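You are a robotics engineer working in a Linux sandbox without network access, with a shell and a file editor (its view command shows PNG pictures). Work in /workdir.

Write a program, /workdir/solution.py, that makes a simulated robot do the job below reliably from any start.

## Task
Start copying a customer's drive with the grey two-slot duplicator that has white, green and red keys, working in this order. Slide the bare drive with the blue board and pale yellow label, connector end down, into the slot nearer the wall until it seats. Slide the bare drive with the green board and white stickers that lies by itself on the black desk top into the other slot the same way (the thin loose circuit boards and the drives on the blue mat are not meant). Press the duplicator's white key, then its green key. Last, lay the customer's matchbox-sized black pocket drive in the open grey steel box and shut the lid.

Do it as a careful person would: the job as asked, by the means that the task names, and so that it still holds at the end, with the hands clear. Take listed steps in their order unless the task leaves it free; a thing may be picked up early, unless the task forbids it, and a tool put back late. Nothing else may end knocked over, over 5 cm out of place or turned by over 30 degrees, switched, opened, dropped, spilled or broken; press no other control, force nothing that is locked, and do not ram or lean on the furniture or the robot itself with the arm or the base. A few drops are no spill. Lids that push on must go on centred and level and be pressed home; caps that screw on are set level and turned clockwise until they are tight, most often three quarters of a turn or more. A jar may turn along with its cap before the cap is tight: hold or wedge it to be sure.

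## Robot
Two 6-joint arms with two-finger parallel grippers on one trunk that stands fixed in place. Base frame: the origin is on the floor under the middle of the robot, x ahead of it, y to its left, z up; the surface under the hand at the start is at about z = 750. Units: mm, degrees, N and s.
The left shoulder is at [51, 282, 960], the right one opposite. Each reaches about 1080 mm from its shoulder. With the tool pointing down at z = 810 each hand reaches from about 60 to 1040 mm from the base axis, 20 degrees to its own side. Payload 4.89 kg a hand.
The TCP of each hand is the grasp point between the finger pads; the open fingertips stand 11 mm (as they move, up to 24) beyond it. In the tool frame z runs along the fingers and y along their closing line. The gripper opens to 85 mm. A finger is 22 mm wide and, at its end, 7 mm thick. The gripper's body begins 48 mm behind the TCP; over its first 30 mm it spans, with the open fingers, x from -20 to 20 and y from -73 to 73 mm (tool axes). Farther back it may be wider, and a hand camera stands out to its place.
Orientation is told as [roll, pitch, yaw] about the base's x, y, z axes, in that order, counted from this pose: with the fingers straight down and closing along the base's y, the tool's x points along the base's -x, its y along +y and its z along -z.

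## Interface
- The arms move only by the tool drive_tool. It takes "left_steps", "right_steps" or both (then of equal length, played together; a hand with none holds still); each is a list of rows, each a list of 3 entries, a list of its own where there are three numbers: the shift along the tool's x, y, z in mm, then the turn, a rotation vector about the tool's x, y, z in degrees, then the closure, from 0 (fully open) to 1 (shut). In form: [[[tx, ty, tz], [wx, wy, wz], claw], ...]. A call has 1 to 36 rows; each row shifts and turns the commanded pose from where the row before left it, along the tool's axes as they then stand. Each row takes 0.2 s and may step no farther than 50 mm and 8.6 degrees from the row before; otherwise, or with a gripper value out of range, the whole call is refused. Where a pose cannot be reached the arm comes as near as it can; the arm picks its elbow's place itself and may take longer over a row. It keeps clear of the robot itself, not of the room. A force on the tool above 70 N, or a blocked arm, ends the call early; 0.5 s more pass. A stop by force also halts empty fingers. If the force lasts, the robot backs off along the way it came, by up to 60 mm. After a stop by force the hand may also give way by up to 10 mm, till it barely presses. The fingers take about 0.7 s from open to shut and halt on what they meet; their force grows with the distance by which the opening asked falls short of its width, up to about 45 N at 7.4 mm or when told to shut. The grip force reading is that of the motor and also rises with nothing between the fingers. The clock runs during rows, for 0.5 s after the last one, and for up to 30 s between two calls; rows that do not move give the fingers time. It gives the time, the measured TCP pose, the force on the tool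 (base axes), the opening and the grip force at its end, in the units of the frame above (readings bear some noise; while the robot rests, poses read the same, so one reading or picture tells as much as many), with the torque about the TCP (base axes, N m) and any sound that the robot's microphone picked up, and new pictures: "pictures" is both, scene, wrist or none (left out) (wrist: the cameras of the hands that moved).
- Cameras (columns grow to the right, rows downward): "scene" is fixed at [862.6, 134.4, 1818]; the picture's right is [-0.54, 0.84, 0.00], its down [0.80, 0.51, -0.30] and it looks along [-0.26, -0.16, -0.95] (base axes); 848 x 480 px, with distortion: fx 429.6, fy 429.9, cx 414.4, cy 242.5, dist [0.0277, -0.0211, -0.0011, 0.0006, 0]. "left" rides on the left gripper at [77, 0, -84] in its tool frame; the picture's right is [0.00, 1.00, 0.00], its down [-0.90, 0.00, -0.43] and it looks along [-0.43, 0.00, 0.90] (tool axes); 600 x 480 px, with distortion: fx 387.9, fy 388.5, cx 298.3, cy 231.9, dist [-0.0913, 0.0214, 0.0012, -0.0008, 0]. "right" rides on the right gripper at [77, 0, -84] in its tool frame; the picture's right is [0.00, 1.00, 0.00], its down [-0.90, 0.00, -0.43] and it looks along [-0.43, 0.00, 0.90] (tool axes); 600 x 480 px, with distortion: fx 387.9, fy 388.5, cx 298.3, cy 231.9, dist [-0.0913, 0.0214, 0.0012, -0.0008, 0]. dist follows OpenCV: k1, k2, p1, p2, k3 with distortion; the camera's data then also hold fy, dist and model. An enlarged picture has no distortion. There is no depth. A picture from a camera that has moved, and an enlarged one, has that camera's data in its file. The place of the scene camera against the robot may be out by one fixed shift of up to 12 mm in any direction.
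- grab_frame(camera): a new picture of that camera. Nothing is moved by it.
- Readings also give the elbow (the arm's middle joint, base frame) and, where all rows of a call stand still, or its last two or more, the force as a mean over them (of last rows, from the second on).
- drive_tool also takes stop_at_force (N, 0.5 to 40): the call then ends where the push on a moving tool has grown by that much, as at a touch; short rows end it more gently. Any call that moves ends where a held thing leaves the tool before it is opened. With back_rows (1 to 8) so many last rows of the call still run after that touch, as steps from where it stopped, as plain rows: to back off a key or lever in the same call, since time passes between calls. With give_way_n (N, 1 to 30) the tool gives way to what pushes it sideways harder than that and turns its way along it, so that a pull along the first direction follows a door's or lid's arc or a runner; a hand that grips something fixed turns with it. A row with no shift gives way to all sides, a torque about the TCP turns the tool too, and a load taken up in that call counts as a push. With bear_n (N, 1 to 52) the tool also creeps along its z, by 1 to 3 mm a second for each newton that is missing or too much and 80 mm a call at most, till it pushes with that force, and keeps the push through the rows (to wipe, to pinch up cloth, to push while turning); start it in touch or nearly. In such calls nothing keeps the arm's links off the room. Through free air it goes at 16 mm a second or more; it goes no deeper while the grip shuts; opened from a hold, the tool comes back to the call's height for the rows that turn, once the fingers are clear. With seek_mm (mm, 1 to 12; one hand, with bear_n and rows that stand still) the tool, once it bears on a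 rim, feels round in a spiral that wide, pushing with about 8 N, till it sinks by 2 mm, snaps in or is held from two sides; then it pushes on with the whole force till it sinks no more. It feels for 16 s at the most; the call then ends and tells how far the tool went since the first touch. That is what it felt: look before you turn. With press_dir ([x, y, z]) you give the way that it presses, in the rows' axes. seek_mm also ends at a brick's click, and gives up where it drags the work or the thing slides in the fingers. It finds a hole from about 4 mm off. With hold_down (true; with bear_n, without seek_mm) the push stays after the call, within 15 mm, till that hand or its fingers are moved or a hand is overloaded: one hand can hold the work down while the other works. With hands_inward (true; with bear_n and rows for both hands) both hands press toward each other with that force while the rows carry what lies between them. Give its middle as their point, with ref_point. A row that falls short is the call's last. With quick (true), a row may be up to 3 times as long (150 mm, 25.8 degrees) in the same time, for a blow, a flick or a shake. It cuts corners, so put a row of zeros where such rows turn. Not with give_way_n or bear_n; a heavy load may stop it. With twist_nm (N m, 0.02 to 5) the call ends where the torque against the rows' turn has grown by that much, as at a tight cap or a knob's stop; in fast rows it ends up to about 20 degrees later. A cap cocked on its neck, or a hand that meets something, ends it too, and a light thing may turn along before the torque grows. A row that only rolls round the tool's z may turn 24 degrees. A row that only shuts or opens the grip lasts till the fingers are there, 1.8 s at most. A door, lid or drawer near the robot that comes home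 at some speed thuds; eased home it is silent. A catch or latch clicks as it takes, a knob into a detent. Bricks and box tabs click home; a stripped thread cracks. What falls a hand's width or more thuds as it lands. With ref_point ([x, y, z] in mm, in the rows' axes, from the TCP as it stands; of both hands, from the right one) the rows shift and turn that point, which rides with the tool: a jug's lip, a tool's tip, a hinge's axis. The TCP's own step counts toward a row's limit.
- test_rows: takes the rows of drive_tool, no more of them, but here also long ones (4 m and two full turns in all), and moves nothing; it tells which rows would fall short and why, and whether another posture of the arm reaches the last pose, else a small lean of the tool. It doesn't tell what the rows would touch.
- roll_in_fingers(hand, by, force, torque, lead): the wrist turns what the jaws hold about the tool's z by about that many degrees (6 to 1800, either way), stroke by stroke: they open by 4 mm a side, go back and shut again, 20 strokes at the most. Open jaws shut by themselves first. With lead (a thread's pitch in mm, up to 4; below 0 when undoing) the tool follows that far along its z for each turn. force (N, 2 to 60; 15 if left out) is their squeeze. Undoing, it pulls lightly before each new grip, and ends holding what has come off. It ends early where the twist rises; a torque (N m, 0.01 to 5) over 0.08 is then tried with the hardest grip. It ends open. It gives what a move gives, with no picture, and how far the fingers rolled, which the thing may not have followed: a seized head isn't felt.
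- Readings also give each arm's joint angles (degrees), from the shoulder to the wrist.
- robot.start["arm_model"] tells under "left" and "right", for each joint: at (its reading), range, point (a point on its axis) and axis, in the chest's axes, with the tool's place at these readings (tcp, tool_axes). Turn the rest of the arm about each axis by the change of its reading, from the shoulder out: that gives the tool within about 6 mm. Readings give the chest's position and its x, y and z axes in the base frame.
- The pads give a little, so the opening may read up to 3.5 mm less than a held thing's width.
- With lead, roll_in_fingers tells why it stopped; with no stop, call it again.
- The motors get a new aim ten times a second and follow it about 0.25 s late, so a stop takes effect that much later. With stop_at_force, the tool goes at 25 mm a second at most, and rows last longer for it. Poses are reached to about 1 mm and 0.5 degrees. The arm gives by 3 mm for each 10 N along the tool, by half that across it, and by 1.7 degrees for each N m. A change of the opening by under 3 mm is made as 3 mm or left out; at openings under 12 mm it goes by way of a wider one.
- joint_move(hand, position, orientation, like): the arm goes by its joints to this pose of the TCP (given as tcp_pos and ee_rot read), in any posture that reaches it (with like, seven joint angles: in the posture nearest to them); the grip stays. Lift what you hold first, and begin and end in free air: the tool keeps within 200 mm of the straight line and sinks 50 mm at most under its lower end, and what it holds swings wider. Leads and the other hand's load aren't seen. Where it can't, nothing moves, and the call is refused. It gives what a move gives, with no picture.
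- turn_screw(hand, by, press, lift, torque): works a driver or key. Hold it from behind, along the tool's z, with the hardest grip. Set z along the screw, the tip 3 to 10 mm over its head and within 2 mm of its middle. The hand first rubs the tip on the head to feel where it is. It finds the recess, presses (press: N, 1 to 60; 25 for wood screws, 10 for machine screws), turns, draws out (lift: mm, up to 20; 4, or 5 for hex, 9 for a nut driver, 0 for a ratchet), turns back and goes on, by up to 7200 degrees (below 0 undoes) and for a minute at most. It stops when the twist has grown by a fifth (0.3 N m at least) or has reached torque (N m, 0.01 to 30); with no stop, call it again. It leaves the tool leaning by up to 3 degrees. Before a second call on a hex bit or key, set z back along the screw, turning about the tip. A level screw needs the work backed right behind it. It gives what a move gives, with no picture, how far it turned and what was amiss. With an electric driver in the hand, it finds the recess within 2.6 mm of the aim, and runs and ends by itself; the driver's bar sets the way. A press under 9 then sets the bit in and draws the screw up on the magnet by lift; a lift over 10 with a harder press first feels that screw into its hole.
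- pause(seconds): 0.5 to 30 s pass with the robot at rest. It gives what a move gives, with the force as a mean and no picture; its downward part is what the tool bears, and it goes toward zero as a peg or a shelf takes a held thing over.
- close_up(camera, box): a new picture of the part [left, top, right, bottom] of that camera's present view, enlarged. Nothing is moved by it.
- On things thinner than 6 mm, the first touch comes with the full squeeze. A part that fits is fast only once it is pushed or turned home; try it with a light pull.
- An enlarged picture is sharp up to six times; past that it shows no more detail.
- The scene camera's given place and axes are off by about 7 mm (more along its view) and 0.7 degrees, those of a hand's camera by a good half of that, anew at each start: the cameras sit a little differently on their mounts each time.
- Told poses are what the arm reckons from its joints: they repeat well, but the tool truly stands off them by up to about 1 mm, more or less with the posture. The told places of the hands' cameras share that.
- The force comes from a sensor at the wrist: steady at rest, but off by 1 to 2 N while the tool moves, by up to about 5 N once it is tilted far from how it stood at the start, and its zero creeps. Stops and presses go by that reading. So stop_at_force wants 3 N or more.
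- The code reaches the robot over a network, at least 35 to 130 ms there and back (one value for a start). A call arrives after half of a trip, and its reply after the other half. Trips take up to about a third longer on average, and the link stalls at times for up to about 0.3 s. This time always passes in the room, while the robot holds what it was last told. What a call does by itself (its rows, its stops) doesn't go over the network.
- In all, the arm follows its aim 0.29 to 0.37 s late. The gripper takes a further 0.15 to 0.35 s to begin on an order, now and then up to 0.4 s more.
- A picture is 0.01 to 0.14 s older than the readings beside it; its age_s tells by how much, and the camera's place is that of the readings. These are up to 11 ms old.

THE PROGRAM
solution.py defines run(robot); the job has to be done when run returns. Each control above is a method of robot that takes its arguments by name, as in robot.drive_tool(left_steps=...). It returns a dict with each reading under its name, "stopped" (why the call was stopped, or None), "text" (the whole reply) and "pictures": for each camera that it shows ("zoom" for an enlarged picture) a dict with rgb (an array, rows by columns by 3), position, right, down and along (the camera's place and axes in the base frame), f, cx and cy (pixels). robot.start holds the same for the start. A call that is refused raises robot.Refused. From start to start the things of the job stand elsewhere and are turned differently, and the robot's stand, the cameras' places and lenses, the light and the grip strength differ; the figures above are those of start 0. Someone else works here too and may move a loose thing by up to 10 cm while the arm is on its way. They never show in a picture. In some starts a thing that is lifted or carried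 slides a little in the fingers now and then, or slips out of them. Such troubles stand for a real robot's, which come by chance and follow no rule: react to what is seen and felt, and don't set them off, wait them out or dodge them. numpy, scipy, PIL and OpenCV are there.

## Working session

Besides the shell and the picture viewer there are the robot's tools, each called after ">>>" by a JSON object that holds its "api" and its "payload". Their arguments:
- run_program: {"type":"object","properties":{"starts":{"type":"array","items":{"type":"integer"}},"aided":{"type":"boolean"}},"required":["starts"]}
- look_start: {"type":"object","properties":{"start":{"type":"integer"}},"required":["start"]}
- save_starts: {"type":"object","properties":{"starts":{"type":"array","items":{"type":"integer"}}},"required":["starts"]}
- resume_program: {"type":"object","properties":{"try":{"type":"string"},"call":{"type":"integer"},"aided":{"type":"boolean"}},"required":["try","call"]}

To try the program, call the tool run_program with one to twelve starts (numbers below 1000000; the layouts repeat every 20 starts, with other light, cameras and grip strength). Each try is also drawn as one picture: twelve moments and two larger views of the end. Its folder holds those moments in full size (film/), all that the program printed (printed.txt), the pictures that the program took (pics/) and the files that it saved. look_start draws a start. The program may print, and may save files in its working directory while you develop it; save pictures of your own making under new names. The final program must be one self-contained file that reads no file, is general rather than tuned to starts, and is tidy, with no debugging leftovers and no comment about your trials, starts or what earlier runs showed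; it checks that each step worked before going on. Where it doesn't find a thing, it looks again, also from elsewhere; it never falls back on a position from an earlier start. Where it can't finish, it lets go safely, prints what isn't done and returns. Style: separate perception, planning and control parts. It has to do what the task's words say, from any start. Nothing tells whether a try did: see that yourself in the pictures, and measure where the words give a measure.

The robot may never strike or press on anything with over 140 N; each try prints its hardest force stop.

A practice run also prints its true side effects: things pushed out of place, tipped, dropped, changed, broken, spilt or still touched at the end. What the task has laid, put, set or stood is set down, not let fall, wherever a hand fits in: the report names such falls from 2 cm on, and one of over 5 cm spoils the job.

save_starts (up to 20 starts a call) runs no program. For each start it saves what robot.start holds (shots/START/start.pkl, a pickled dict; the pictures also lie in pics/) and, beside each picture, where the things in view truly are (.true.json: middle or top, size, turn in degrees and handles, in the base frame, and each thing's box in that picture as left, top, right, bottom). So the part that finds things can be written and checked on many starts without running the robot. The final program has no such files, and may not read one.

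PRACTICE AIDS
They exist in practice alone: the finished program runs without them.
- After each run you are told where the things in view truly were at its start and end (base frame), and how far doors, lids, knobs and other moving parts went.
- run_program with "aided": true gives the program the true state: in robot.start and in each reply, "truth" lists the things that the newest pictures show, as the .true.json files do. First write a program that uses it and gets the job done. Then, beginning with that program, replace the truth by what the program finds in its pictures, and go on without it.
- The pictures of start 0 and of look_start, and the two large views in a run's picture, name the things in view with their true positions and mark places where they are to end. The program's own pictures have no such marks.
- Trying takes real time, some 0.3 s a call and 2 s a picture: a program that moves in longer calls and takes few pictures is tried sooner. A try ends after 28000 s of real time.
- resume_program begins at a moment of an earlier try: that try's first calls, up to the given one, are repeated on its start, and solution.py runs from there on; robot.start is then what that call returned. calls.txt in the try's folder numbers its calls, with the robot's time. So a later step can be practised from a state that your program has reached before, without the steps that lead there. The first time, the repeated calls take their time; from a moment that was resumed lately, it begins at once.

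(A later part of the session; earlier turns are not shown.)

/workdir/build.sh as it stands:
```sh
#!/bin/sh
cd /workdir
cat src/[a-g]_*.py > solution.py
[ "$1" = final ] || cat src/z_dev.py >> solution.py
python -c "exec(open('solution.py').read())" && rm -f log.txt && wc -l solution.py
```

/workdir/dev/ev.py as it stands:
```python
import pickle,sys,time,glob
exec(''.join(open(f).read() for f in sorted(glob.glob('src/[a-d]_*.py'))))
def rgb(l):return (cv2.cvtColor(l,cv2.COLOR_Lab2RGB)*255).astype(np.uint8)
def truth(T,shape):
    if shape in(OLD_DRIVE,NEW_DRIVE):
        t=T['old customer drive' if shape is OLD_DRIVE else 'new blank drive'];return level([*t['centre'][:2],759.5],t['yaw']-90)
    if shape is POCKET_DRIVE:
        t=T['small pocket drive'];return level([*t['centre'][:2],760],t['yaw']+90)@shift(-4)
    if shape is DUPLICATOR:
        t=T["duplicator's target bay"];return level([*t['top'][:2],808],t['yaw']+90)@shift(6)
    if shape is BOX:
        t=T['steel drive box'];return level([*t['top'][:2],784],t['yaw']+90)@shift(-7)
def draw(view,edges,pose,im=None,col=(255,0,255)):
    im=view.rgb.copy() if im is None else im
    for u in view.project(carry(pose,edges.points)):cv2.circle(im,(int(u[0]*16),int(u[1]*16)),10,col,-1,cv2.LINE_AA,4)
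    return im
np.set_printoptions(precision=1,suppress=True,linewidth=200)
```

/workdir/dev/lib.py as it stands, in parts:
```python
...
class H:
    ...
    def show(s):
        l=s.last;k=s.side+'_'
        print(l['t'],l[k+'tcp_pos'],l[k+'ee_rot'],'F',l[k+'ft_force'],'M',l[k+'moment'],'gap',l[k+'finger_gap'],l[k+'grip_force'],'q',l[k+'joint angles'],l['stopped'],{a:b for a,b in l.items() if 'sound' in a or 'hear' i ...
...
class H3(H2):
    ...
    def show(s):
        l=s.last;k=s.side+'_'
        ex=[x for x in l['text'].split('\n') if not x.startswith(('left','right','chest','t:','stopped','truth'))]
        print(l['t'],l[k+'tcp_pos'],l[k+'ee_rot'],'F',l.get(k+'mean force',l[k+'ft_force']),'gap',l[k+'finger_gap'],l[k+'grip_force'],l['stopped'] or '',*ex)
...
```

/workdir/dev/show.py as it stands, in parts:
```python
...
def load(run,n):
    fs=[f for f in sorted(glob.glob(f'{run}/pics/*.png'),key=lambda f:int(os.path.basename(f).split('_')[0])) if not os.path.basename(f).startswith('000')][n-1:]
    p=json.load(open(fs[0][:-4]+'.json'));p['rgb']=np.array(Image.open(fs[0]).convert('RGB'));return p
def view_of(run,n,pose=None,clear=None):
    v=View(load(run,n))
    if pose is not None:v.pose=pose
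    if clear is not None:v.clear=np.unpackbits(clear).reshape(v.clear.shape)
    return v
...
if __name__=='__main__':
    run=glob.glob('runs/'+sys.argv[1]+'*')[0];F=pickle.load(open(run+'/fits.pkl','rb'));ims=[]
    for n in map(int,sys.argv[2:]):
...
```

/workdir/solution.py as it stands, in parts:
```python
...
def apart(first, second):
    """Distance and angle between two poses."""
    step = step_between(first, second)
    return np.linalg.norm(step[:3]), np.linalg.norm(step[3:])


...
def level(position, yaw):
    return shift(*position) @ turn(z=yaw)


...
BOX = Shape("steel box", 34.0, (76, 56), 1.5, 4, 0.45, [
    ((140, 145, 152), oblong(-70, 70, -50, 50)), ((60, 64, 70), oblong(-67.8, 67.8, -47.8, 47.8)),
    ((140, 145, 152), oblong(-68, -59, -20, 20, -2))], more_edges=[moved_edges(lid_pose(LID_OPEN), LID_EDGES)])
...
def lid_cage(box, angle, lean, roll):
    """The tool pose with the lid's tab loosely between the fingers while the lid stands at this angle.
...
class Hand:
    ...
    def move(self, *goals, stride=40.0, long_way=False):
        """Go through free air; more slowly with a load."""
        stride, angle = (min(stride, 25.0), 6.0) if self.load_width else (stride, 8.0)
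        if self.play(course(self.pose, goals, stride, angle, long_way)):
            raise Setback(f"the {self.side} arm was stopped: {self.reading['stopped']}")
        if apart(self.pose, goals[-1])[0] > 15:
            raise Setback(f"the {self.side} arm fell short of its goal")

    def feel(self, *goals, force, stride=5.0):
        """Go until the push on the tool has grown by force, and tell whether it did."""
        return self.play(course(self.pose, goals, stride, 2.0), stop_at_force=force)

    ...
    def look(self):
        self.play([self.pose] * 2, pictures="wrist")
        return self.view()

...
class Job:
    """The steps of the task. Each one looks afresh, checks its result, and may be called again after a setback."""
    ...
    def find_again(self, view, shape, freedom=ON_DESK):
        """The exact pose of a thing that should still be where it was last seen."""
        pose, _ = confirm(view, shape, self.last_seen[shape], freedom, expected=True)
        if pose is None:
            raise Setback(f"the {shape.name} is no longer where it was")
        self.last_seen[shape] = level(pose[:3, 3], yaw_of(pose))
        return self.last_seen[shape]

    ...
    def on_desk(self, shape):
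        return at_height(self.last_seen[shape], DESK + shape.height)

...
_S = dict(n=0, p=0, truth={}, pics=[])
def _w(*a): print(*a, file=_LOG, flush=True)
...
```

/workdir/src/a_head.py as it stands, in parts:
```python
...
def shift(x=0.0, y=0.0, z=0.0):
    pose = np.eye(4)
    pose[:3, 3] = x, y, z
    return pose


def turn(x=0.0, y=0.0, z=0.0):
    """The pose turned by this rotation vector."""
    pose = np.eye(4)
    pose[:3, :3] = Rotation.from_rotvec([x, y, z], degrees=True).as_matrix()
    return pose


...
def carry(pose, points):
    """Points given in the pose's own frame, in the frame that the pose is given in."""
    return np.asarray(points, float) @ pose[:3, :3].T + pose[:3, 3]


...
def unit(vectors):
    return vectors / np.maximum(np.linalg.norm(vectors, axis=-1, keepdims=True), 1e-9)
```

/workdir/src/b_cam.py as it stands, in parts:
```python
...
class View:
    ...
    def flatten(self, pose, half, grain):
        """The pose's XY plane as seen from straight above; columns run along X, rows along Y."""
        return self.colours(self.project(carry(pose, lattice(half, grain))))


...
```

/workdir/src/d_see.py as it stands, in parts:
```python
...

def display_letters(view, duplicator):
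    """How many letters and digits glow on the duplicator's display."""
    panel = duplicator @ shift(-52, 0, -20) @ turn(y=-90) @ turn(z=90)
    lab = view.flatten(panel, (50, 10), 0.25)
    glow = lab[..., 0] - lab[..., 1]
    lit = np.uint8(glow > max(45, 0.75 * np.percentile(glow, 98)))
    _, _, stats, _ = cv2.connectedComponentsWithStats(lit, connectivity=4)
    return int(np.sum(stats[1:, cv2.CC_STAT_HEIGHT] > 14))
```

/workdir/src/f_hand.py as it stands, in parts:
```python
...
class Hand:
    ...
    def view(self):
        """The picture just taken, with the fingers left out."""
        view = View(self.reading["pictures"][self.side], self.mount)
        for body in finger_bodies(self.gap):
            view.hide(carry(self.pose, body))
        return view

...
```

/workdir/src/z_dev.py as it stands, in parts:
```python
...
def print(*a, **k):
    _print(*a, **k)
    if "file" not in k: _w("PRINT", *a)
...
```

>>> {"api": "resume_program", "payload": {"try": "014_start20", "call": 231, "aided": true}}

```text
start 20: the program ran to its end; ended at 413 s after 23 calls; force stops 0; side effects: none; picture: runs/015_start20/film.png
truly, at the start (base frame, mm): old customer drive middle [850.0, 50.0, 755.0], turned 90.0 degrees; duplicator's source bay top [1048.0, 50.0, 772.0], turned -90.0 degrees; new blank drive middle [690.0, 90.0, 755.0], turned 90.0 degrees; duplicator's target bay top [1014.0, 50.0, 772.0], turned -90.0 degrees; duplicator power key middle [985.0, 94.0, 809.0], slid to -0.0 (shut 0.0, open 2.0); duplicator clone key middle [985.0, 50.0, 809.0], slid to -0.0 (shut 0.0, open 2.0); small pocket drive middle [854.0, -140.0, 755.0], turned -90.0 degrees; steel drive box top [420.0, -107.0, 753.0], turned 176.0 degrees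; steel box lid middle [414.0, -195.0, 854.0], turned to 110.0 degrees (shut 0.0, open 110.0); black rubber bumper middle [620.0, 180.0, 753.0], turned -60.0 degrees; black rubber bumper middle [632.0, 158.0, 753.0], turned 10.0 degrees; free grey cable end middle [677.0, 245.0, 753.0], turned 172.0 degrees; black adapter plug middle [545.0, 244.0, 754.0], turned -160.0 degrees; marker pen middle [525.0, 90.0, 759.0], turned -84.0 degrees; second grey cable end middle [712.0, 245.0, 753.0], turned -170.0 degrees; kitchen scale middle [625.0, -355.0, 759.0], turned -97.0 degrees
truly, at the end (base frame, mm): old customer drive middle [1047.0, 50.0, 822.0], turned -90.0 degrees; new blank drive middle [1013.0, 49.0, 822.0], turned -90.0 degrees; duplicator power key middle [985.0, 94.0, 809.0], slid to -0.0 (shut 0.0, open 2.0); duplicator clone key middle [985.0, 50.0, 809.0], slid to -0.0 (shut 0.0, open 2.0); steel drive box top [420.0, -107.0, 753.0], turned 176.0 degrees; steel box lid middle [420.0, -97.0, 786.0], turned to -0.0 degrees (shut 0.0, open 110.0); kitchen scale tare button middle [533.0, -399.0, 769.0], slid to -0.0 (shut 0.0, open 2.0); mouse menu button middle [625.0, 422.0, 787.0], slid to -0.0 (shut 0.0, open 1.0); mouse main button middle [624.0, 446.0, 787.0], slid to -0.0 (shut 0.0, open 1.0); keyboard right arrow key middle [564.0, 528.0, 771.0], slid to -0.0 (shut 0.0, open 3.0); black wireless mouse middle [599.0, 432.0, 772.0], turned -86.0 degrees; keyboard down arrow key middle [564.0, 547.0, 771.0], slid to -0.0 (shut 0.0, open 3.0); keyboard page down key middle [583.0, 528.0, 772.0], slid to -0.0 (shut 0.0, open 3.0); keyboard up arrow key middle [583.0, 547.0, 772.0], slid to -0.0 (shut 0.0, open 3.0); keyboard left arrow key middle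 [564.0, 567.0, 771.0], slid to -0.0 (shut 0.0, open 3.0); keyboard page up key middle [602.0, 528.0, 774.0], slid to -0.0 (shut 0.0, open 3.0)
truly, parts that move: duplicator power key slides from 0 (shut) to 2 (open) mm: -0 at the start, -0 to -0 on the way, -0 at the end; duplicator clone key slides from 0 (shut) to 2 (open) mm: -0 at the start, -0 to -0 on the way, -0 at the end; steel box lid turns from 0 (shut) to 110 (open) degrees: 110 at the start, -0 to 110 on the way, -0 at the end; box lock screw turns from 0 (shut) to 90 (open) degrees: -0 at the start, -0 to -0 on the way, 0 at the end; kitchen scale tare button slides from 0 (shut) to 2 (open) mm: -0 at the start, -0 to -0 on the way, -0 at the end; mouse menu button slides from 0 (shut) to 1 (open) mm: -0 at the start, -0 to -0 on the way, -0 at the end; mouse main button slides from 0 (shut) to 1 (open) mm: -0 at the start, -0 to -0 on the way, -0 at the end; keyboard right arrow key slides from 0 (shut) to 3 (open) mm: -0 at the start, -0 to -0 on the way, -0 at the end
0.0
```

```bash
cd /workdir && cut -c1-200 runs/015_start20/log.txt; ls runs/015_start20/pics; python dev/show.py 015 2 3 4
```

```text
#3 t370 r move<set_out<see_lid n12 [ 447.8 -154.1 1033.7] [ 0.3  0.1 -4.1] F [0.2 0.3 0.5] gap 43.6 j6 21.8 
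    p2 steel box OK like 0.57 sup 0.96 shown 1.00 moved [-0.6  0.8 -3.3  0.1 -0.2  0.3] err [ 1.4  0.5 -5.3  0.1 -0.2  0.3]
     lid_angle -> 109.5
#5 test  row 3, 4, 5, 6, 7, 8, 9, 10, 11, 12, 13, 14, 15, 16, 17, 18 (row 3: joint 6 at it
#7 t377 r move<set_out<shut_lid n23 [ 413.2 -234.8 1000. ] [ -9.6   0.1 176.2] F [-0.1  0.   1. ] gap 43.6 j6 -174.4 
#8 t379 r open_to<shut_lid<_run_module_as_main n3 [ 413.  -234.5 1000. ] [ -9.6   0.1 176.2] F [-0.1 -0.2  1.2] gap 29.6 j6 -174.3 
#9 t380 r move<close_in<shut_lid n1 [ 412.7 -223.9  971.6] [ -9.6   0.1 176.6] F [-0.2 -0.6  1.4] gap 29.6 j6 -173.0 
    p3 steel box OK like 0.51 sup 0.86 shown 1.00 moved [-2.2 -1.7  0.1 -0.1 -0.1 -0. ] err [-0.8 -1.2 -5.3 -0.1 -0.1  0.3]
#11 t382 r move<shut_lid<_run_module_as_main n1 [ 410.6 -226.3  966.3] [ -9.6   0.  176.2] F [ 0.1 -0.5  1.1] gap 29.6 j6 -172.9 
#12 t386 r feel<shut_lid<_run_module_as_main n13 [ 410.9 -222.   940.2] [ -9.6   0.  176.2] F [-0.1 -0.8  1.4] gap 29.6 j6 -172.2 
#13 t394 r feel<shut_lid<_run_module_as_main n36 [421.9 -64.5 907. ] [ 27.8   0.  176.2] F [ 0.6  1.7 -0.3] gap 29.6 j6 -134.0 
#14 t399 r feel<shut_lid<_run_module_as_main n26 [425.  -20.2 803.8] [ 34.9  -0.2 176.2] F [ 1.4  1.6 -0.4] gap 29.6 j6 -127.3  heard: thud
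#15 t401 r move<shut_lid<_run_module_as_main n4 [424.6 -13.4 803.7] [ 34.9   0.3 176.2] F [ 1.7  1.6 -0.4] gap 29.6 j6 -126.6 
#16 t403 r move<shut_lid<_run_module_as_main n6 [426.8  15.6 845. ] [ 34.9  -0.1 176.7] F [ 1.6  1.6 -0.4] gap 29.6 j6 -125.7 
#18 t404 r move<rise<see_lid n4 [ 426.6   15.6 1000.6] [ 34.8  -0.1 176.8] F [ 1.6  1.2 -0.8] gap 29.6 j6 -125.8 
#20 t406 r move<set_out<see_lid n5 [ 384.7 -147.2 1034.3] [  0.    0.  176.3] F [0.3 0.3 0.4] gap 29.6 j6 -154.7 
     lid_angle -> 0.0
PRINT 0.0
#23 t413 r move<set_out<park n23 [ 418.6 -419.8 1120.3] [-0.2 -0.4 -0.2] F [0.2 0.7 0.8] gap 29.6 j6 -21.7 
269_scene.json
269_scene.png
272_right.json
272_right.png
278_right.json
278_right.png
290_right.json
290_right.png
```

View /workdir/pics/a.png

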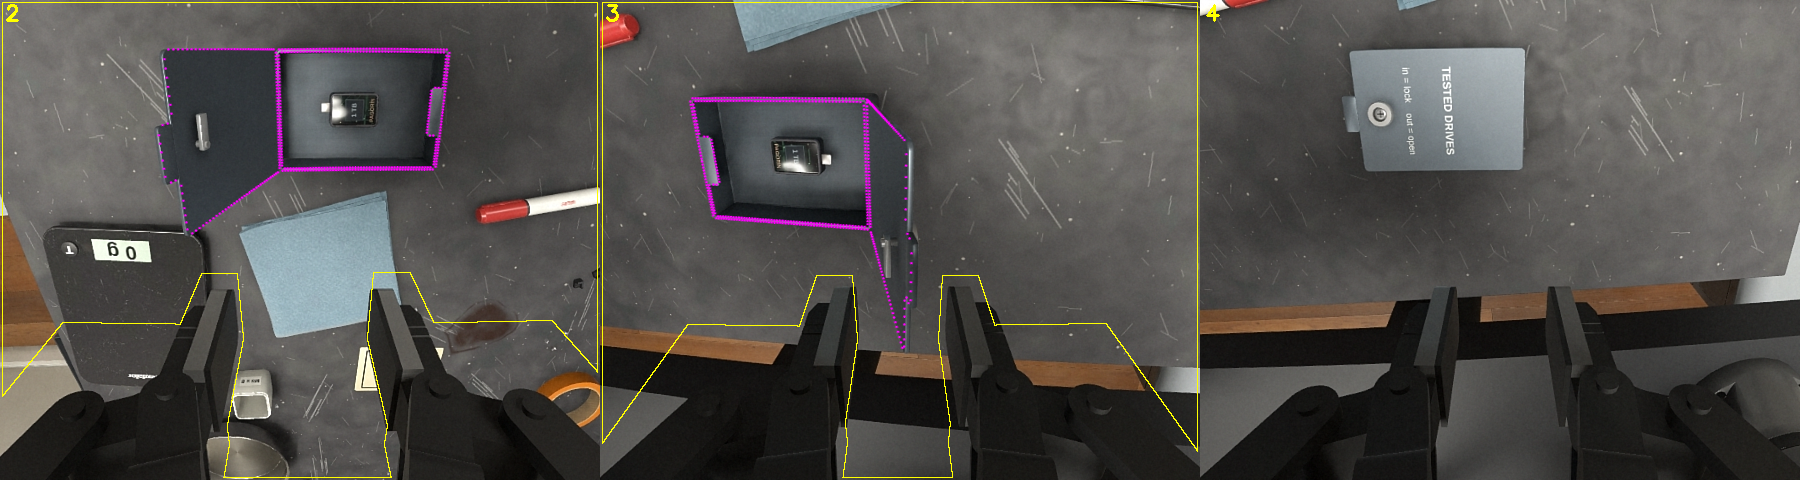

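View /workdir/runs/015_start20/film.png

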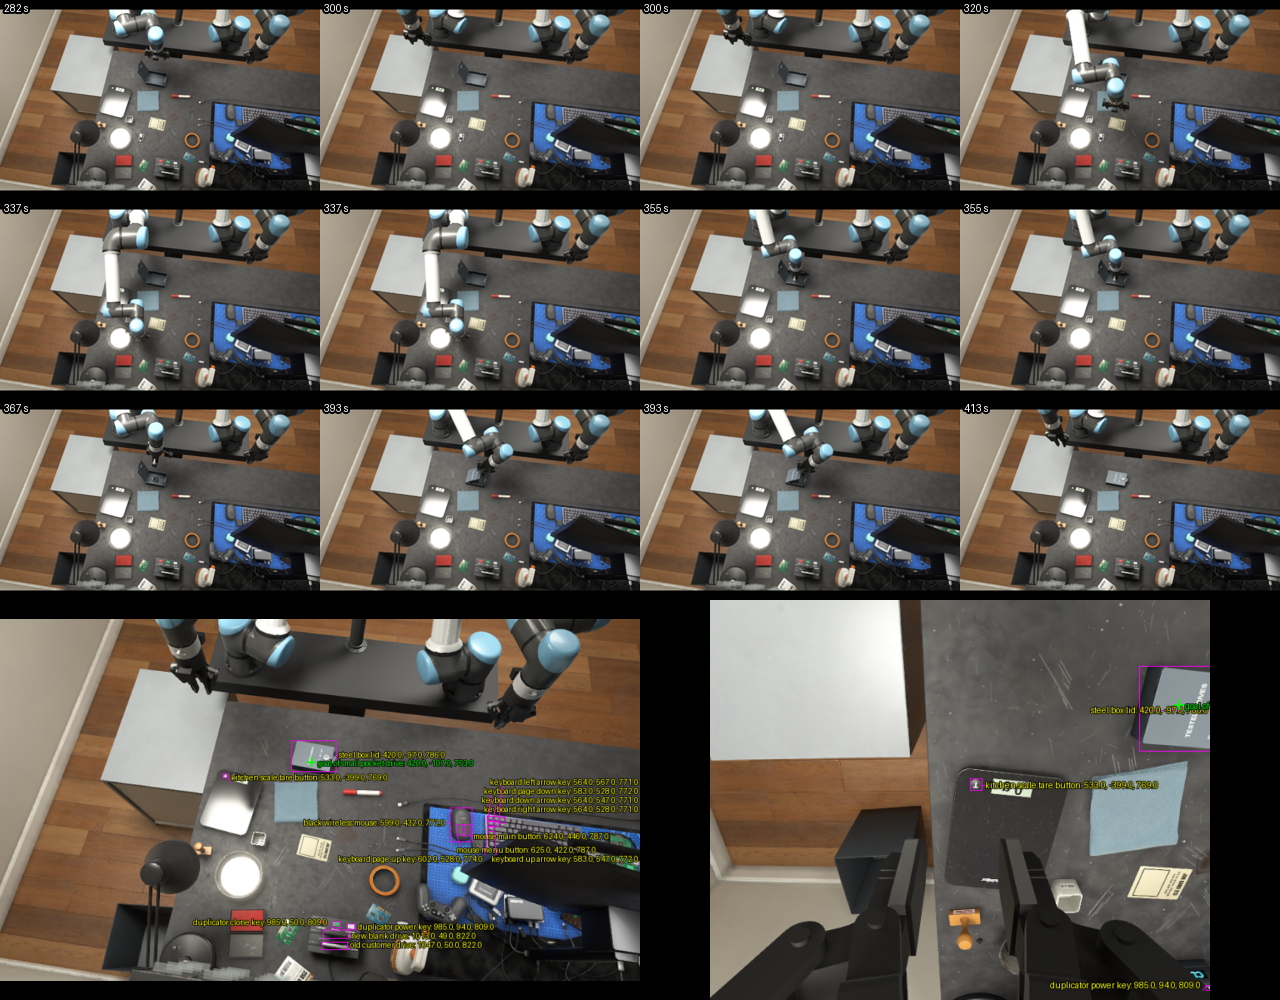

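```bash
cd /workdir && cat runs/015_start20/calls.txt | tail -24 | tr '\n' ';'; cat > dev/res1.py <<'E'

def _run(robot):
    job=Job(robot);job.right.mount=np.array([-.7,-2.8,2.2,.1,-.2,.2]);hand=job.right
    box=level([420,-102,784],-94)
    job.last_seen[BOX]=box
    box=job.find_again(hand.look(),BOX);box=job.on_desk(BOX)
    way=(35,-90)
    if apart(hand.pose,lid_cage(box,110,*way))[1]>90: way=(35,90)
    hand.move(lid_cage(box,110,*way),stride=10)
    hand.feel(*[lid_cage(box,a,*way) for a in np.linspace(100,40,7)],force=10)
    for a in (30,20,12,6,3,0,-2):
        hand.feel(lid_cage(box,a,*way),force=10,stride=5 if a>10 else 1.5)
        hand.look();_w(a,_S["truth"]["steel box lid"]["now"])
E
./build.sh && cat dev/res1.py >> solution.py
```

```text
231 367.1 s drive_tool;232 367.2 s grab_frame;233 367.4 s test_rows;234 370.5 s drive_tool;235 371.4 s drive_tool;236 371.8 s test_rows;237 371.9 s test_rows;238 377.2 s drive_tool;239 379.0 s drive_tool;240 380.2 s drive_tool;241 381.1 s drive_tool;242 382.2 s drive_tool;243 385.5 s drive_tool;244 393.5 s drive_tool;245 399.4 s drive_tool;246 400.9 s drive_tool;247 402.9 s drive_tool;248 403.0 s test_rows;249 404.5 s drive_tool;250 404.6 s test_rows;251 406.3 s drive_tool;252 407.3 s drive_tool;253 407.4 s test_rows;254 412.8 s drive_tool;1134 solution.py
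```

>>> {"api": "resume_program", "payload": {"try": "015_start20", "call": 239, "aided": true}}

```text
start 20: the program ran to its end; ended at 412 s after 19 calls; force stops 0; side effects: drive box lid is still touched; picture: runs/016_start20/film.png
truly, at the start (base frame, mm): old customer drive middle [850.0, 50.0, 755.0], turned 90.0 degrees; duplicator's source bay top [1048.0, 50.0, 772.0], turned -90.0 degrees; new blank drive middle [690.0, 90.0, 755.0], turned 90.0 degrees; duplicator's target bay top [1014.0, 50.0, 772.0], turned -90.0 degrees; duplicator power key middle [985.0, 94.0, 809.0], slid to -0.0 (shut 0.0, open 2.0); duplicator clone key middle [985.0, 50.0, 809.0], slid to -0.0 (shut 0.0, open 2.0); small pocket drive middle [854.0, -140.0, 755.0], turned -90.0 degrees; steel drive box top [420.0, -107.0, 753.0], turned 176.0 degrees; steel box lid middle [414.0, -195.0, 854.0], turned to 110.0 degrees (shut 0.0, open 110.0); black rubber bumper middle [620.0, 180.0, 753.0], turned -60.0 degrees; black rubber bumper middle [632.0, 158.0, 753.0], turned 10.0 degrees; free grey cable end middle [677.0, 245.0, 753.0], turned 172.0 degrees; black adapter plug middle [545.0, 244.0, 754.0], turned -160.0 degrees; marker pen middle [525.0, 90.0, 759.0], turned -84.0 degrees; second grey cable end middle [712.0, 245.0, 753.0], turned -170.0 degrees; kitchen scale middle [625.0, -355.0, 759.0], turned -97.0 degrees
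truly, at the end (base frame, mm): old customer drive middle [1047.0, 50.0, 822.0], turned -90.0 degrees; new blank drive middle [1013.0, 49.0, 822.0], turned -90.0 degrees; duplicator power key middle [985.0, 94.0, 809.0], slid to -0.0 (shut 0.0, open 2.0); duplicator clone key middle [985.0, 50.0, 809.0], slid to -0.0 (shut 0.0, open 2.0); steel drive box top [420.0, -107.0, 753.0], turned 176.0 degrees; steel box lid middle [420.0, -97.0, 786.0], turned to -0.0 degrees (shut 0.0, open 110.0); steel drive box middle [420.0, -100.0, 767.0], turned 176.0 degrees; marker pen middle [525.0, 90.0, 759.0], turned -84.0 degrees; folded blue wiping cloth middle [590.0, -135.0, 753.0], its own corners [[503.0, -71.0, 751.0], [503.0, -78.0, 753.0], [507.0, -76.0, 754.0], [511.0, -73.0, 756.0]], 27% lying open; black rubber bumper middle [632.0, 158.0, 753.0], turned 10.0 degrees; black rubber bumper middle [620.0, 180.0, 753.0], turned -60.0 degrees; black adapter plug middle [545.0, 244.0, 754.0], turned -160.0 degrees; job card middle [745.0, -50.0, 750.0], turned -6.0 degrees; free grey cable end middle [677.0, 245.0, 753.0], turned 172.0 degrees; mouse menu button middle [625.0, 422.0, 787.0], slid to -0.0 (shut 0.0, open 1.0); mouse main button middle [624.0, 446.0, 787.0], slid to -0.0 (shut 0.0, open 1.0)
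truly, parts that move: duplicator power key slides from 0 (shut) to 2 (open) mm: -0 at the start, -0 to -0 on the way, -0 at the end; duplicator clone key slides from 0 (shut) to 2 (open) mm: -0 at the start, -0 to -0 on the way, -0 at the end; steel box lid turns from 0 (shut) to 110 (open) degrees: 110 at the start, -0 to 110 on the way, -0 at the end; box lock screw turns from 0 (shut) to 90 (open) degrees: -0 at the start, -0 to -0 on the way, 0 at the end; mouse menu button slides from 0 (shut) to 1 (open) mm: -0 at the start, -0 to -0 on the way, -0 at the end; mouse main button slides from 0 (shut) to 1 (open) mm: -0 at the start, -0 to -0 on the way, -0 at the end; keyboard right arrow key slides from 0 (shut) to 3 (open) mm: -0 at the start, -0 to -0 on the way, -0 at the end; kitchen scale tare button slides from 0 (shut) to 2 (open) mm: -0 at the start, -0 to -0 on the way, -0 at the end
```

```bash
cd /workdir && cut -c1-200 runs/016_start20/log.txt;  python dev/show.py 016 3 4 5 6 7 8
```

```text
    p2 steel box OK like 0.51 sup 0.87 shown 1.00 moved [-2.7 -0.9 -5.1  0.1 -0.1  0.3] err [-0.7 -1.3 -5.1  0.1 -0.1  0.3]
#3 t382 r move<_run_module_as_main n6 [ 411.2 -224.2  941.2] [-10.1  -0.1 176.7] F [ 0.2 -0.6  1.4] gap 29.6 j6 -173.5 
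#4 t390 r feel<_run_module_as_main n36 [421.6 -65.  906.8] [ 28.1   0.3 176.2] F [ 1.5  1.5 -0.2] gap 29.6 j6 -133.6 
#5 t391 r feel<_run_module_as_main n2 [421.7 -57.8 900.6] [ 29.7   0.  176.2] F [ 1.7  1.8 -0.5] gap 29.6 j6 -132.4 
#6 t393 r feel<_run_module_as_main n6 [423.1 -41.7 880.1] [ 35.2   0.  176.2] F [ 1.6  2.1 -0.8] gap 29.6 j6 -128.3 
30 29.6
#8 t396 r feel<_run_module_as_main n6 [423.7 -30.  855.5] [ 35.2   0.  176.2] F [ 1.5  1.5 -0.6] gap 29.6 j6 -127.6 
20 19.2
#10 t399 r feel<_run_module_as_main n5 [424.  -24.8 835.3] [ 34.6  -0.1 176.7] F [ 1.7  2.2 -0.8] gap 29.6 j6 -128.0 
12 11.2
#12 t402 r feel<_run_module_as_main n11 [424.9 -22.4 820.5] [ 35.1   0.  176.2] F [ 1.2  2.4 -0.3] gap 29.6 j6 -127.2 
6 5.2
#14 t405 r feel<_run_module_as_main n6 [423.9 -21.1 811.6] [ 35.1   0.  176.2] F [ 1.8  1.9 -0.9] gap 29.6 j6 -127.1 
3 1.5
#16 t408 r feel<_run_module_as_main n6 [425.  -21.7 803.7] [ 35.1   0.  176.2] F [ 1.7  1.7 -0.5] gap 29.6 j6 -127.1 
0 -0.0
#18 t411 r feel<_run_module_as_main n4 [424.3 -20.5 801.4] [ 34.9   0.1 176.7] F [3.1 1.4 6.5] gap 30.4 j6 -127.6 
-2 -0.0
```

View /workdir/pics/a.png

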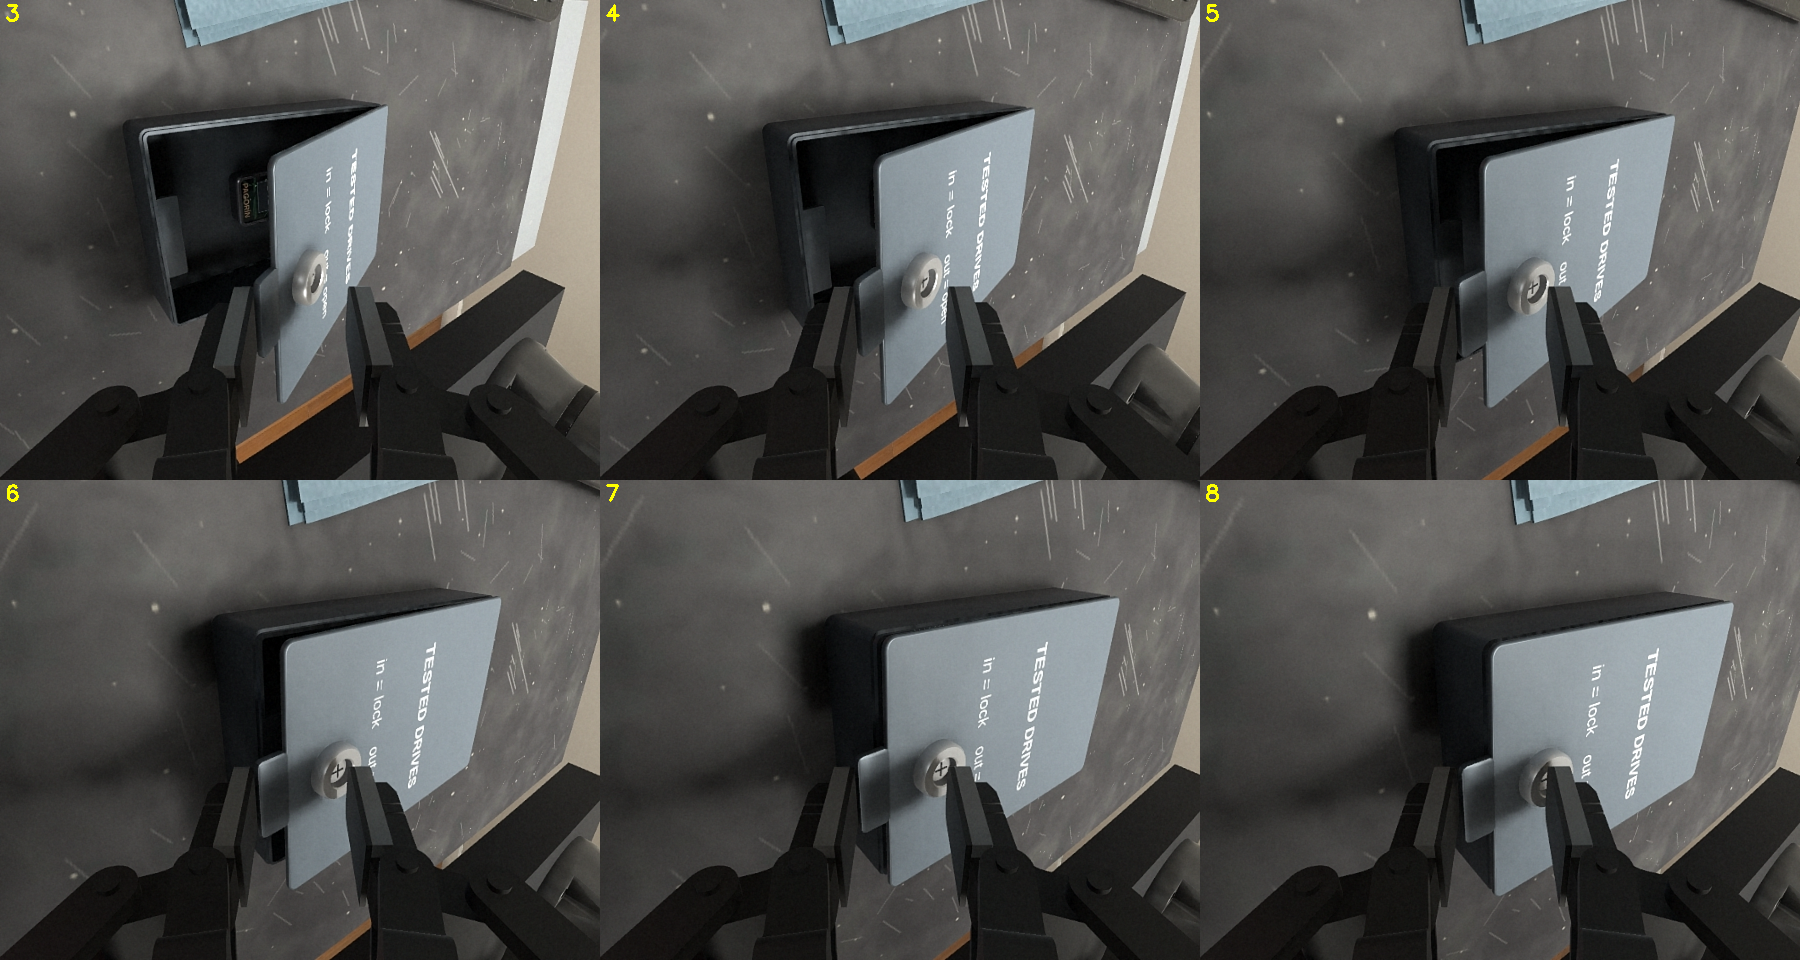

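```bash
cd /workdir && grep -n "display_letters\|duplicator OK\|press_key" runs/012_start20/log.txt runs/013_start20/log.txt | cut -c1-170 | tail -32
cat > dev/disp.py <<'E'
import sys;runs=sys.argv[1:]
__name__='m';exec(open('dev/show.py').read())
ims=[]
for r in runs:
  for run in sorted(glob.glob('runs/'+r+'*')):
    if not os.path.exists(run+'/fits.pkl'):continue
    F=pickle.load(open(run+'/fits.pkl','rb'));row=[]
    for m,name,g,p,c,vp in F:
        if name=='duplicator':
            d=vp[:3,3]-carry(p,(-15,0,5))
            if abs(np.linalg.norm(d)-220)<8 and abs(vp[2,2]+.6)<.06:
                v=view_of(run,m,vp,c)
                panel=p@shift(-52,0,-20)@turn(y=-90)@turn(z=90)
                im=np.ascontiguousarray(rgb(v.flatten(panel,(56,14),.4))[::-1,::-1]);cv2.putText(im,run[5:].replace('start','')+f' {m} {display_letters(v,p)}',(0,10),0,.4,(255,255,0));row.append(im)
    row=row[-6:];row=[np.zeros((70,280,3),np.uint8)]*(6-len(row))+row
    ims.append(np.hstack(row))
cv2.imwrite('pics/a.png',np.vstack(ims)[...,::-1])
E
python dev/disp.py 012 013
```

```text
runs/012_start20/log.txt:123:    p30 duplicator OK like 0.82 sup 0.64 shown 0.58 moved [-0.  -0.1  0.3  0.   0.  -0. ] err [-0.4 -0.5  0.4  0.   0.   0.2]
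runs/012_start20/log.txt:124:     display_letters -> 7
runs/012_start20/log.txt:125:     display_letters -> 7
runs/012_start20/log.txt:126:#146 t230 l open_to<press_key<_run_code n3 [935.3  49.5 906.4] [  0.1 -28.1   0.1] F [0.6 0.7 0.3] gap 0.0 j6 15.0 
runs/012_start20/log.txt:127:#147 t231 l move<press_key<_run_code n3 [972.9  92.9 861.3] [  0.  -48.   -0.1] F [ 1.1  2.2 -0.4] gap 0.0 j6 9.7 
runs/013_start20/log.txt:2:#3 t208 l move<inspect_duplicator<press_key n1 [935.8  50.5 906.9] [ -0.1 -27.7  -0.1] F [ 0.5  1.  -0.3] gap 84.0 j6 14.8 
runs/013_start20/log.txt:3:    p1 duplicator OK like 0.82 sup 0.63 shown 0.58 moved [-0.4 -0.5  0.3  0.   0.1  0.1] err [-0.4 -0.5  0.3  0.   0.1  0.1]
runs/013_start20/log.txt:4:     display_letters -> 7
runs/013_start20/log.txt:5:     display_letters -> 7
runs/013_start20/log.txt:6:#5 t212 l open_to<press_key<_run_module_as_main n3 [935.7  49.9 906.2] [  0.3 -27.9  -0.3] F [ 0.5  1.  -0.5] gap 0.0 j6 14.7 
runs/013_start20/log.txt:7:#6 t213 l move<press_key<_run_module_as_main n3 [973.4  93.8 871.5] [ -0.3 -47.8   0.5] F [ 0.3  1.2 -0.4] gap 0.0 j6 10.1 
runs/013_start20/log.txt:8:    p2 duplicator OK like 0.69 sup 0.62 shown 0.52 moved [-0.8 -0.5  0.8  0.   0.1  0.3] err [-1.2 -1.   1.2  0.   0.1  0.4]
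runs/013_start20/log.txt:9:#8 t215 l move<press_key<_run_module_as_main n3 [973.2  93.5 843.9] [ -0.2 -48.4   0.4] F [0.7 1.  0.3] gap 0.0 j6 10.0 
runs/013_start20/log.txt:10:#9 t219 l feel<press_key<_run_module_as_main n19 [973.3  93.4 833.7] [  0.4 -48.2  -0.1] F [1.4 2.  2.3] gap 0.0 j6 9.8 STOP stopped in row 17
runs/013_start20/log.txt:11:#10 t221 l move<press_key<_run_module_as_main n3 [972.8  93.5 860.2] [  0.3 -47.6  -0.5] F [ 0.2  1.4 -0.9] gap 0.0 j6 9.5 
runs/013_start20/log.txt:14:#15 t224 l move<inspect_duplicator<press_key n1 [934.8  48.1 907.8] [  0.  -28.    0.3] F [ 0.9  1.2 -0.2] gap 0.0 j6 15.4 
runs/013_start20/log.txt:15:    p3 duplicator OK like 0.82 sup 0.67 shown 0.58 moved [ 1.2  0.6 -1.  -0.   0.1 -0.3] err [-0.  -0.4  0.2 -0.   0.1  0.1]
runs/013_start20/log.txt:16:     display_letters -> 5
runs/013_start20/log.txt:18:#19 t227 l move<inspect_duplicator<press_key n1 [935.4  50.2 905.4] [  0.  -28.   -0.2] F [0.6 0.9 0.1] gap 0.0 j6 14.7 
runs/013_start20/log.txt:19:    p4 duplicator OK like 0.82 sup 0.68 shown 0.58 moved [-0.1 -0.4  0.1  0.   0.1  0. ] err [-0.1 -0.8  0.3  0.   0.1  0.2]
runs/013_start20/log.txt:20:     display_letters -> 5
runs/013_start20/log.txt:21:     display_letters -> 5
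runs/013_start20/log.txt:22:#21 t230 l open_to<press_key<_run_module_as_main n3 [935.4  50.2 905.5] [  0.  -28.   -0.2] F [0.6 0.8 0.4] gap 0.0 j6 14.7 
runs/013_start20/log.txt:23:#22 t231 l move<press_key<_run_module_as_main n3 [973.9  49.  872.4] [  0.2 -47.8   0. ] F [0.4 1.4 0.5] gap 0.0 j6 12.0 
runs/013_start20/log.txt:24:    p5 duplicator OK like 0.67 sup 0.71 shown 0.57 moved [-0.3  0.5  0.2 -0.  -0.   0.1] err [-0.4 -0.4  0.5 -0.  -0.   0.3]
runs/013_start20/log.txt:25:#24 t233 l move<press_key<_run_module_as_main n3 [973.9  49.2 844.3] [  0.4 -48.4  -0.1] F [0.6 1.3 0. ] gap 0.0 j6 11.8 
runs/013_start20/log.txt:26:#25 t237 l feel<press_key<_run_module_as_main n19 [973.2  48.9 833.9] [ -0.5 -48.    0.5] F [1.1 1.4 2.4] gap 0.0 j6 12.2 STOP stopped in row 
runs/013_start20/log.txt:27:#26 t239 l move<press_key<_run_module_as_main n3 [974.3  49.2 859.8] [  0.3 -47.8  -0.1] F [ 0.7  1.4 -1. ] gap 0.0 j6 11.9 
runs/013_start20/log.txt:30:#31 t242 l move<inspect_duplicator<press_key n1 [935.2  49.9 906.5] [  0.  -28.    0.2] F [ 1.6  1.  -0.3] gap 0.0 j6 15.2 
runs/013_start20/log.txt:31:    p6 duplicator OK like 0.82 sup 0.68 shown 0.58 moved [ 0.3 -0.2 -0.2  0.   0.1 -0. ] err [-0.1 -0.6  0.3  0.   0.1  0.2]
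runs/013_start20/log.txt:32:     display_letters -> 10
runs/013_start20/log.txt:51:    job.press_key(WHITE_KEY);job.press_key(GREEN_KEY);job.change_hands();job.stow_pocket_drive();job.shut_lid();job.right.park()
```

View /workdir/pics/a.png

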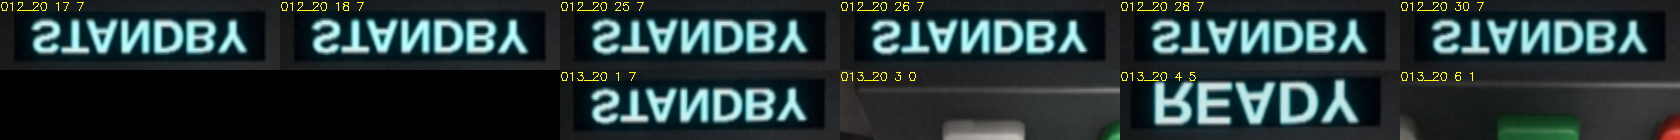

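```bash
cd /workdir && python - <<'E'
s=open('src/d_see.py').read()
s=s[:s.index("def display_letters")]+'''def word_pattern(lit):
    """The lit part of a mask, brought to one size and blurred, for comparing words."""
    left, top, width, height = cv2.boundingRect(lit)
    word = cv2.resize(np.float32(lit[top:top + height, left:left + width]), (140, 24), interpolation=cv2.INTER_AREA)
    word = cv2.GaussianBlur(word, (0, 0), 2.0)
    return unit((word - word.mean()).ravel())


def read_display(view, duplicator):
    """The first word on the duplicator's display, or None if it is none of the known ones."""
    lab = view.flatten(duplicator @ shift(-52, 0, -20) @ turn(y=90) @ turn(z=-90), (50, 10), 0.25)
    glow = lab[..., 0] - lab[..., 1]
    lit = np.uint8(glow > max(40, 0.65 * np.percentile(glow, 98)))
    _, _, stats, _ = cv2.connectedComponentsWithStats(lit)
    letters = sorted((left, left + width) for left, _, width, height, _ in stats[1:] if height > 14)
    if not letters:
        return None
    ends = [end for (_, end), (start, _) in zip(letters, letters[1:]) if start - end > 15] + [letters[-1][1]]
    seen = word_pattern(lit[:, letters[0][0]:ends[0]].copy())
    scores = {word: seen @ word_pattern(cv2.putText(np.zeros((90, 400), np.uint8), word, (10, 70),
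                                                    cv2.FONT_HERSHEY_SIMPLEX, 2, 1, 7))
              for word in ("STANDBY", "READY", "CLONING", "CLONED")}
    word = max(scores, key=scores.get)
    return word if scores[word] > 0.4 else None
'''
open('src/d_see.py','w').write(s)
E
cat > dev/t11.py <<'E'
import sys;sys.argv=['x']
__name__='m';exec(open('dev/show.py').read())
src=open('src/d_see.py').read().replace("    word = max(scores","    print({k:round(float(v),2) for k,v in scores.items()});ims.append(np.vstack([rgb(lab),np.dstack([lit*255]*3)]))\n    word = max(scores");exec(src)
run='runs/013_start20';F=pickle.load(open(run+'/fits.pkl','rb'));ims=[]
for m,name,g,p,c,vp in F:
    if name=='duplicator' and m in(1,3,6):
        print(read_display(view_of(run,m+1,vp,c),p))
cv2.imwrite('pics/a.png',np.hstack(ims)[...,::-1])
E
ls runs/013_start20/pics | head -20 | tr '\n' ' '; python dev/t11.py; python -c "import cv2,PIL;print(cv2.__version__,PIL.__version__)"
```

```text
147_left.json 147_left.png 151_left.json 151_left.png 155_left.json 155_left.png 165_left.json 165_left.png 169_left.json 169_left.png 172_left.json 172_left.png 182_left.json 182_left.png 191_right.json 191_right.png 195_right.json 195_right.png 199_right.json 199_right.png {'STANDBY': 0.88, 'READY': -0.13, 'CLONING': 0.03, 'CLONED': 0.08}
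STANDBY
{'STANDBY': -0.05, 'READY': 0.81, 'CLONING': -0.1, 'CLONED': -0.05}
READY
{'STANDBY': 0.08, 'READY': -0.02, 'CLONING': 0.91, 'CLONED': 0.42}
CLONING
4.12.0 12.3.0
```

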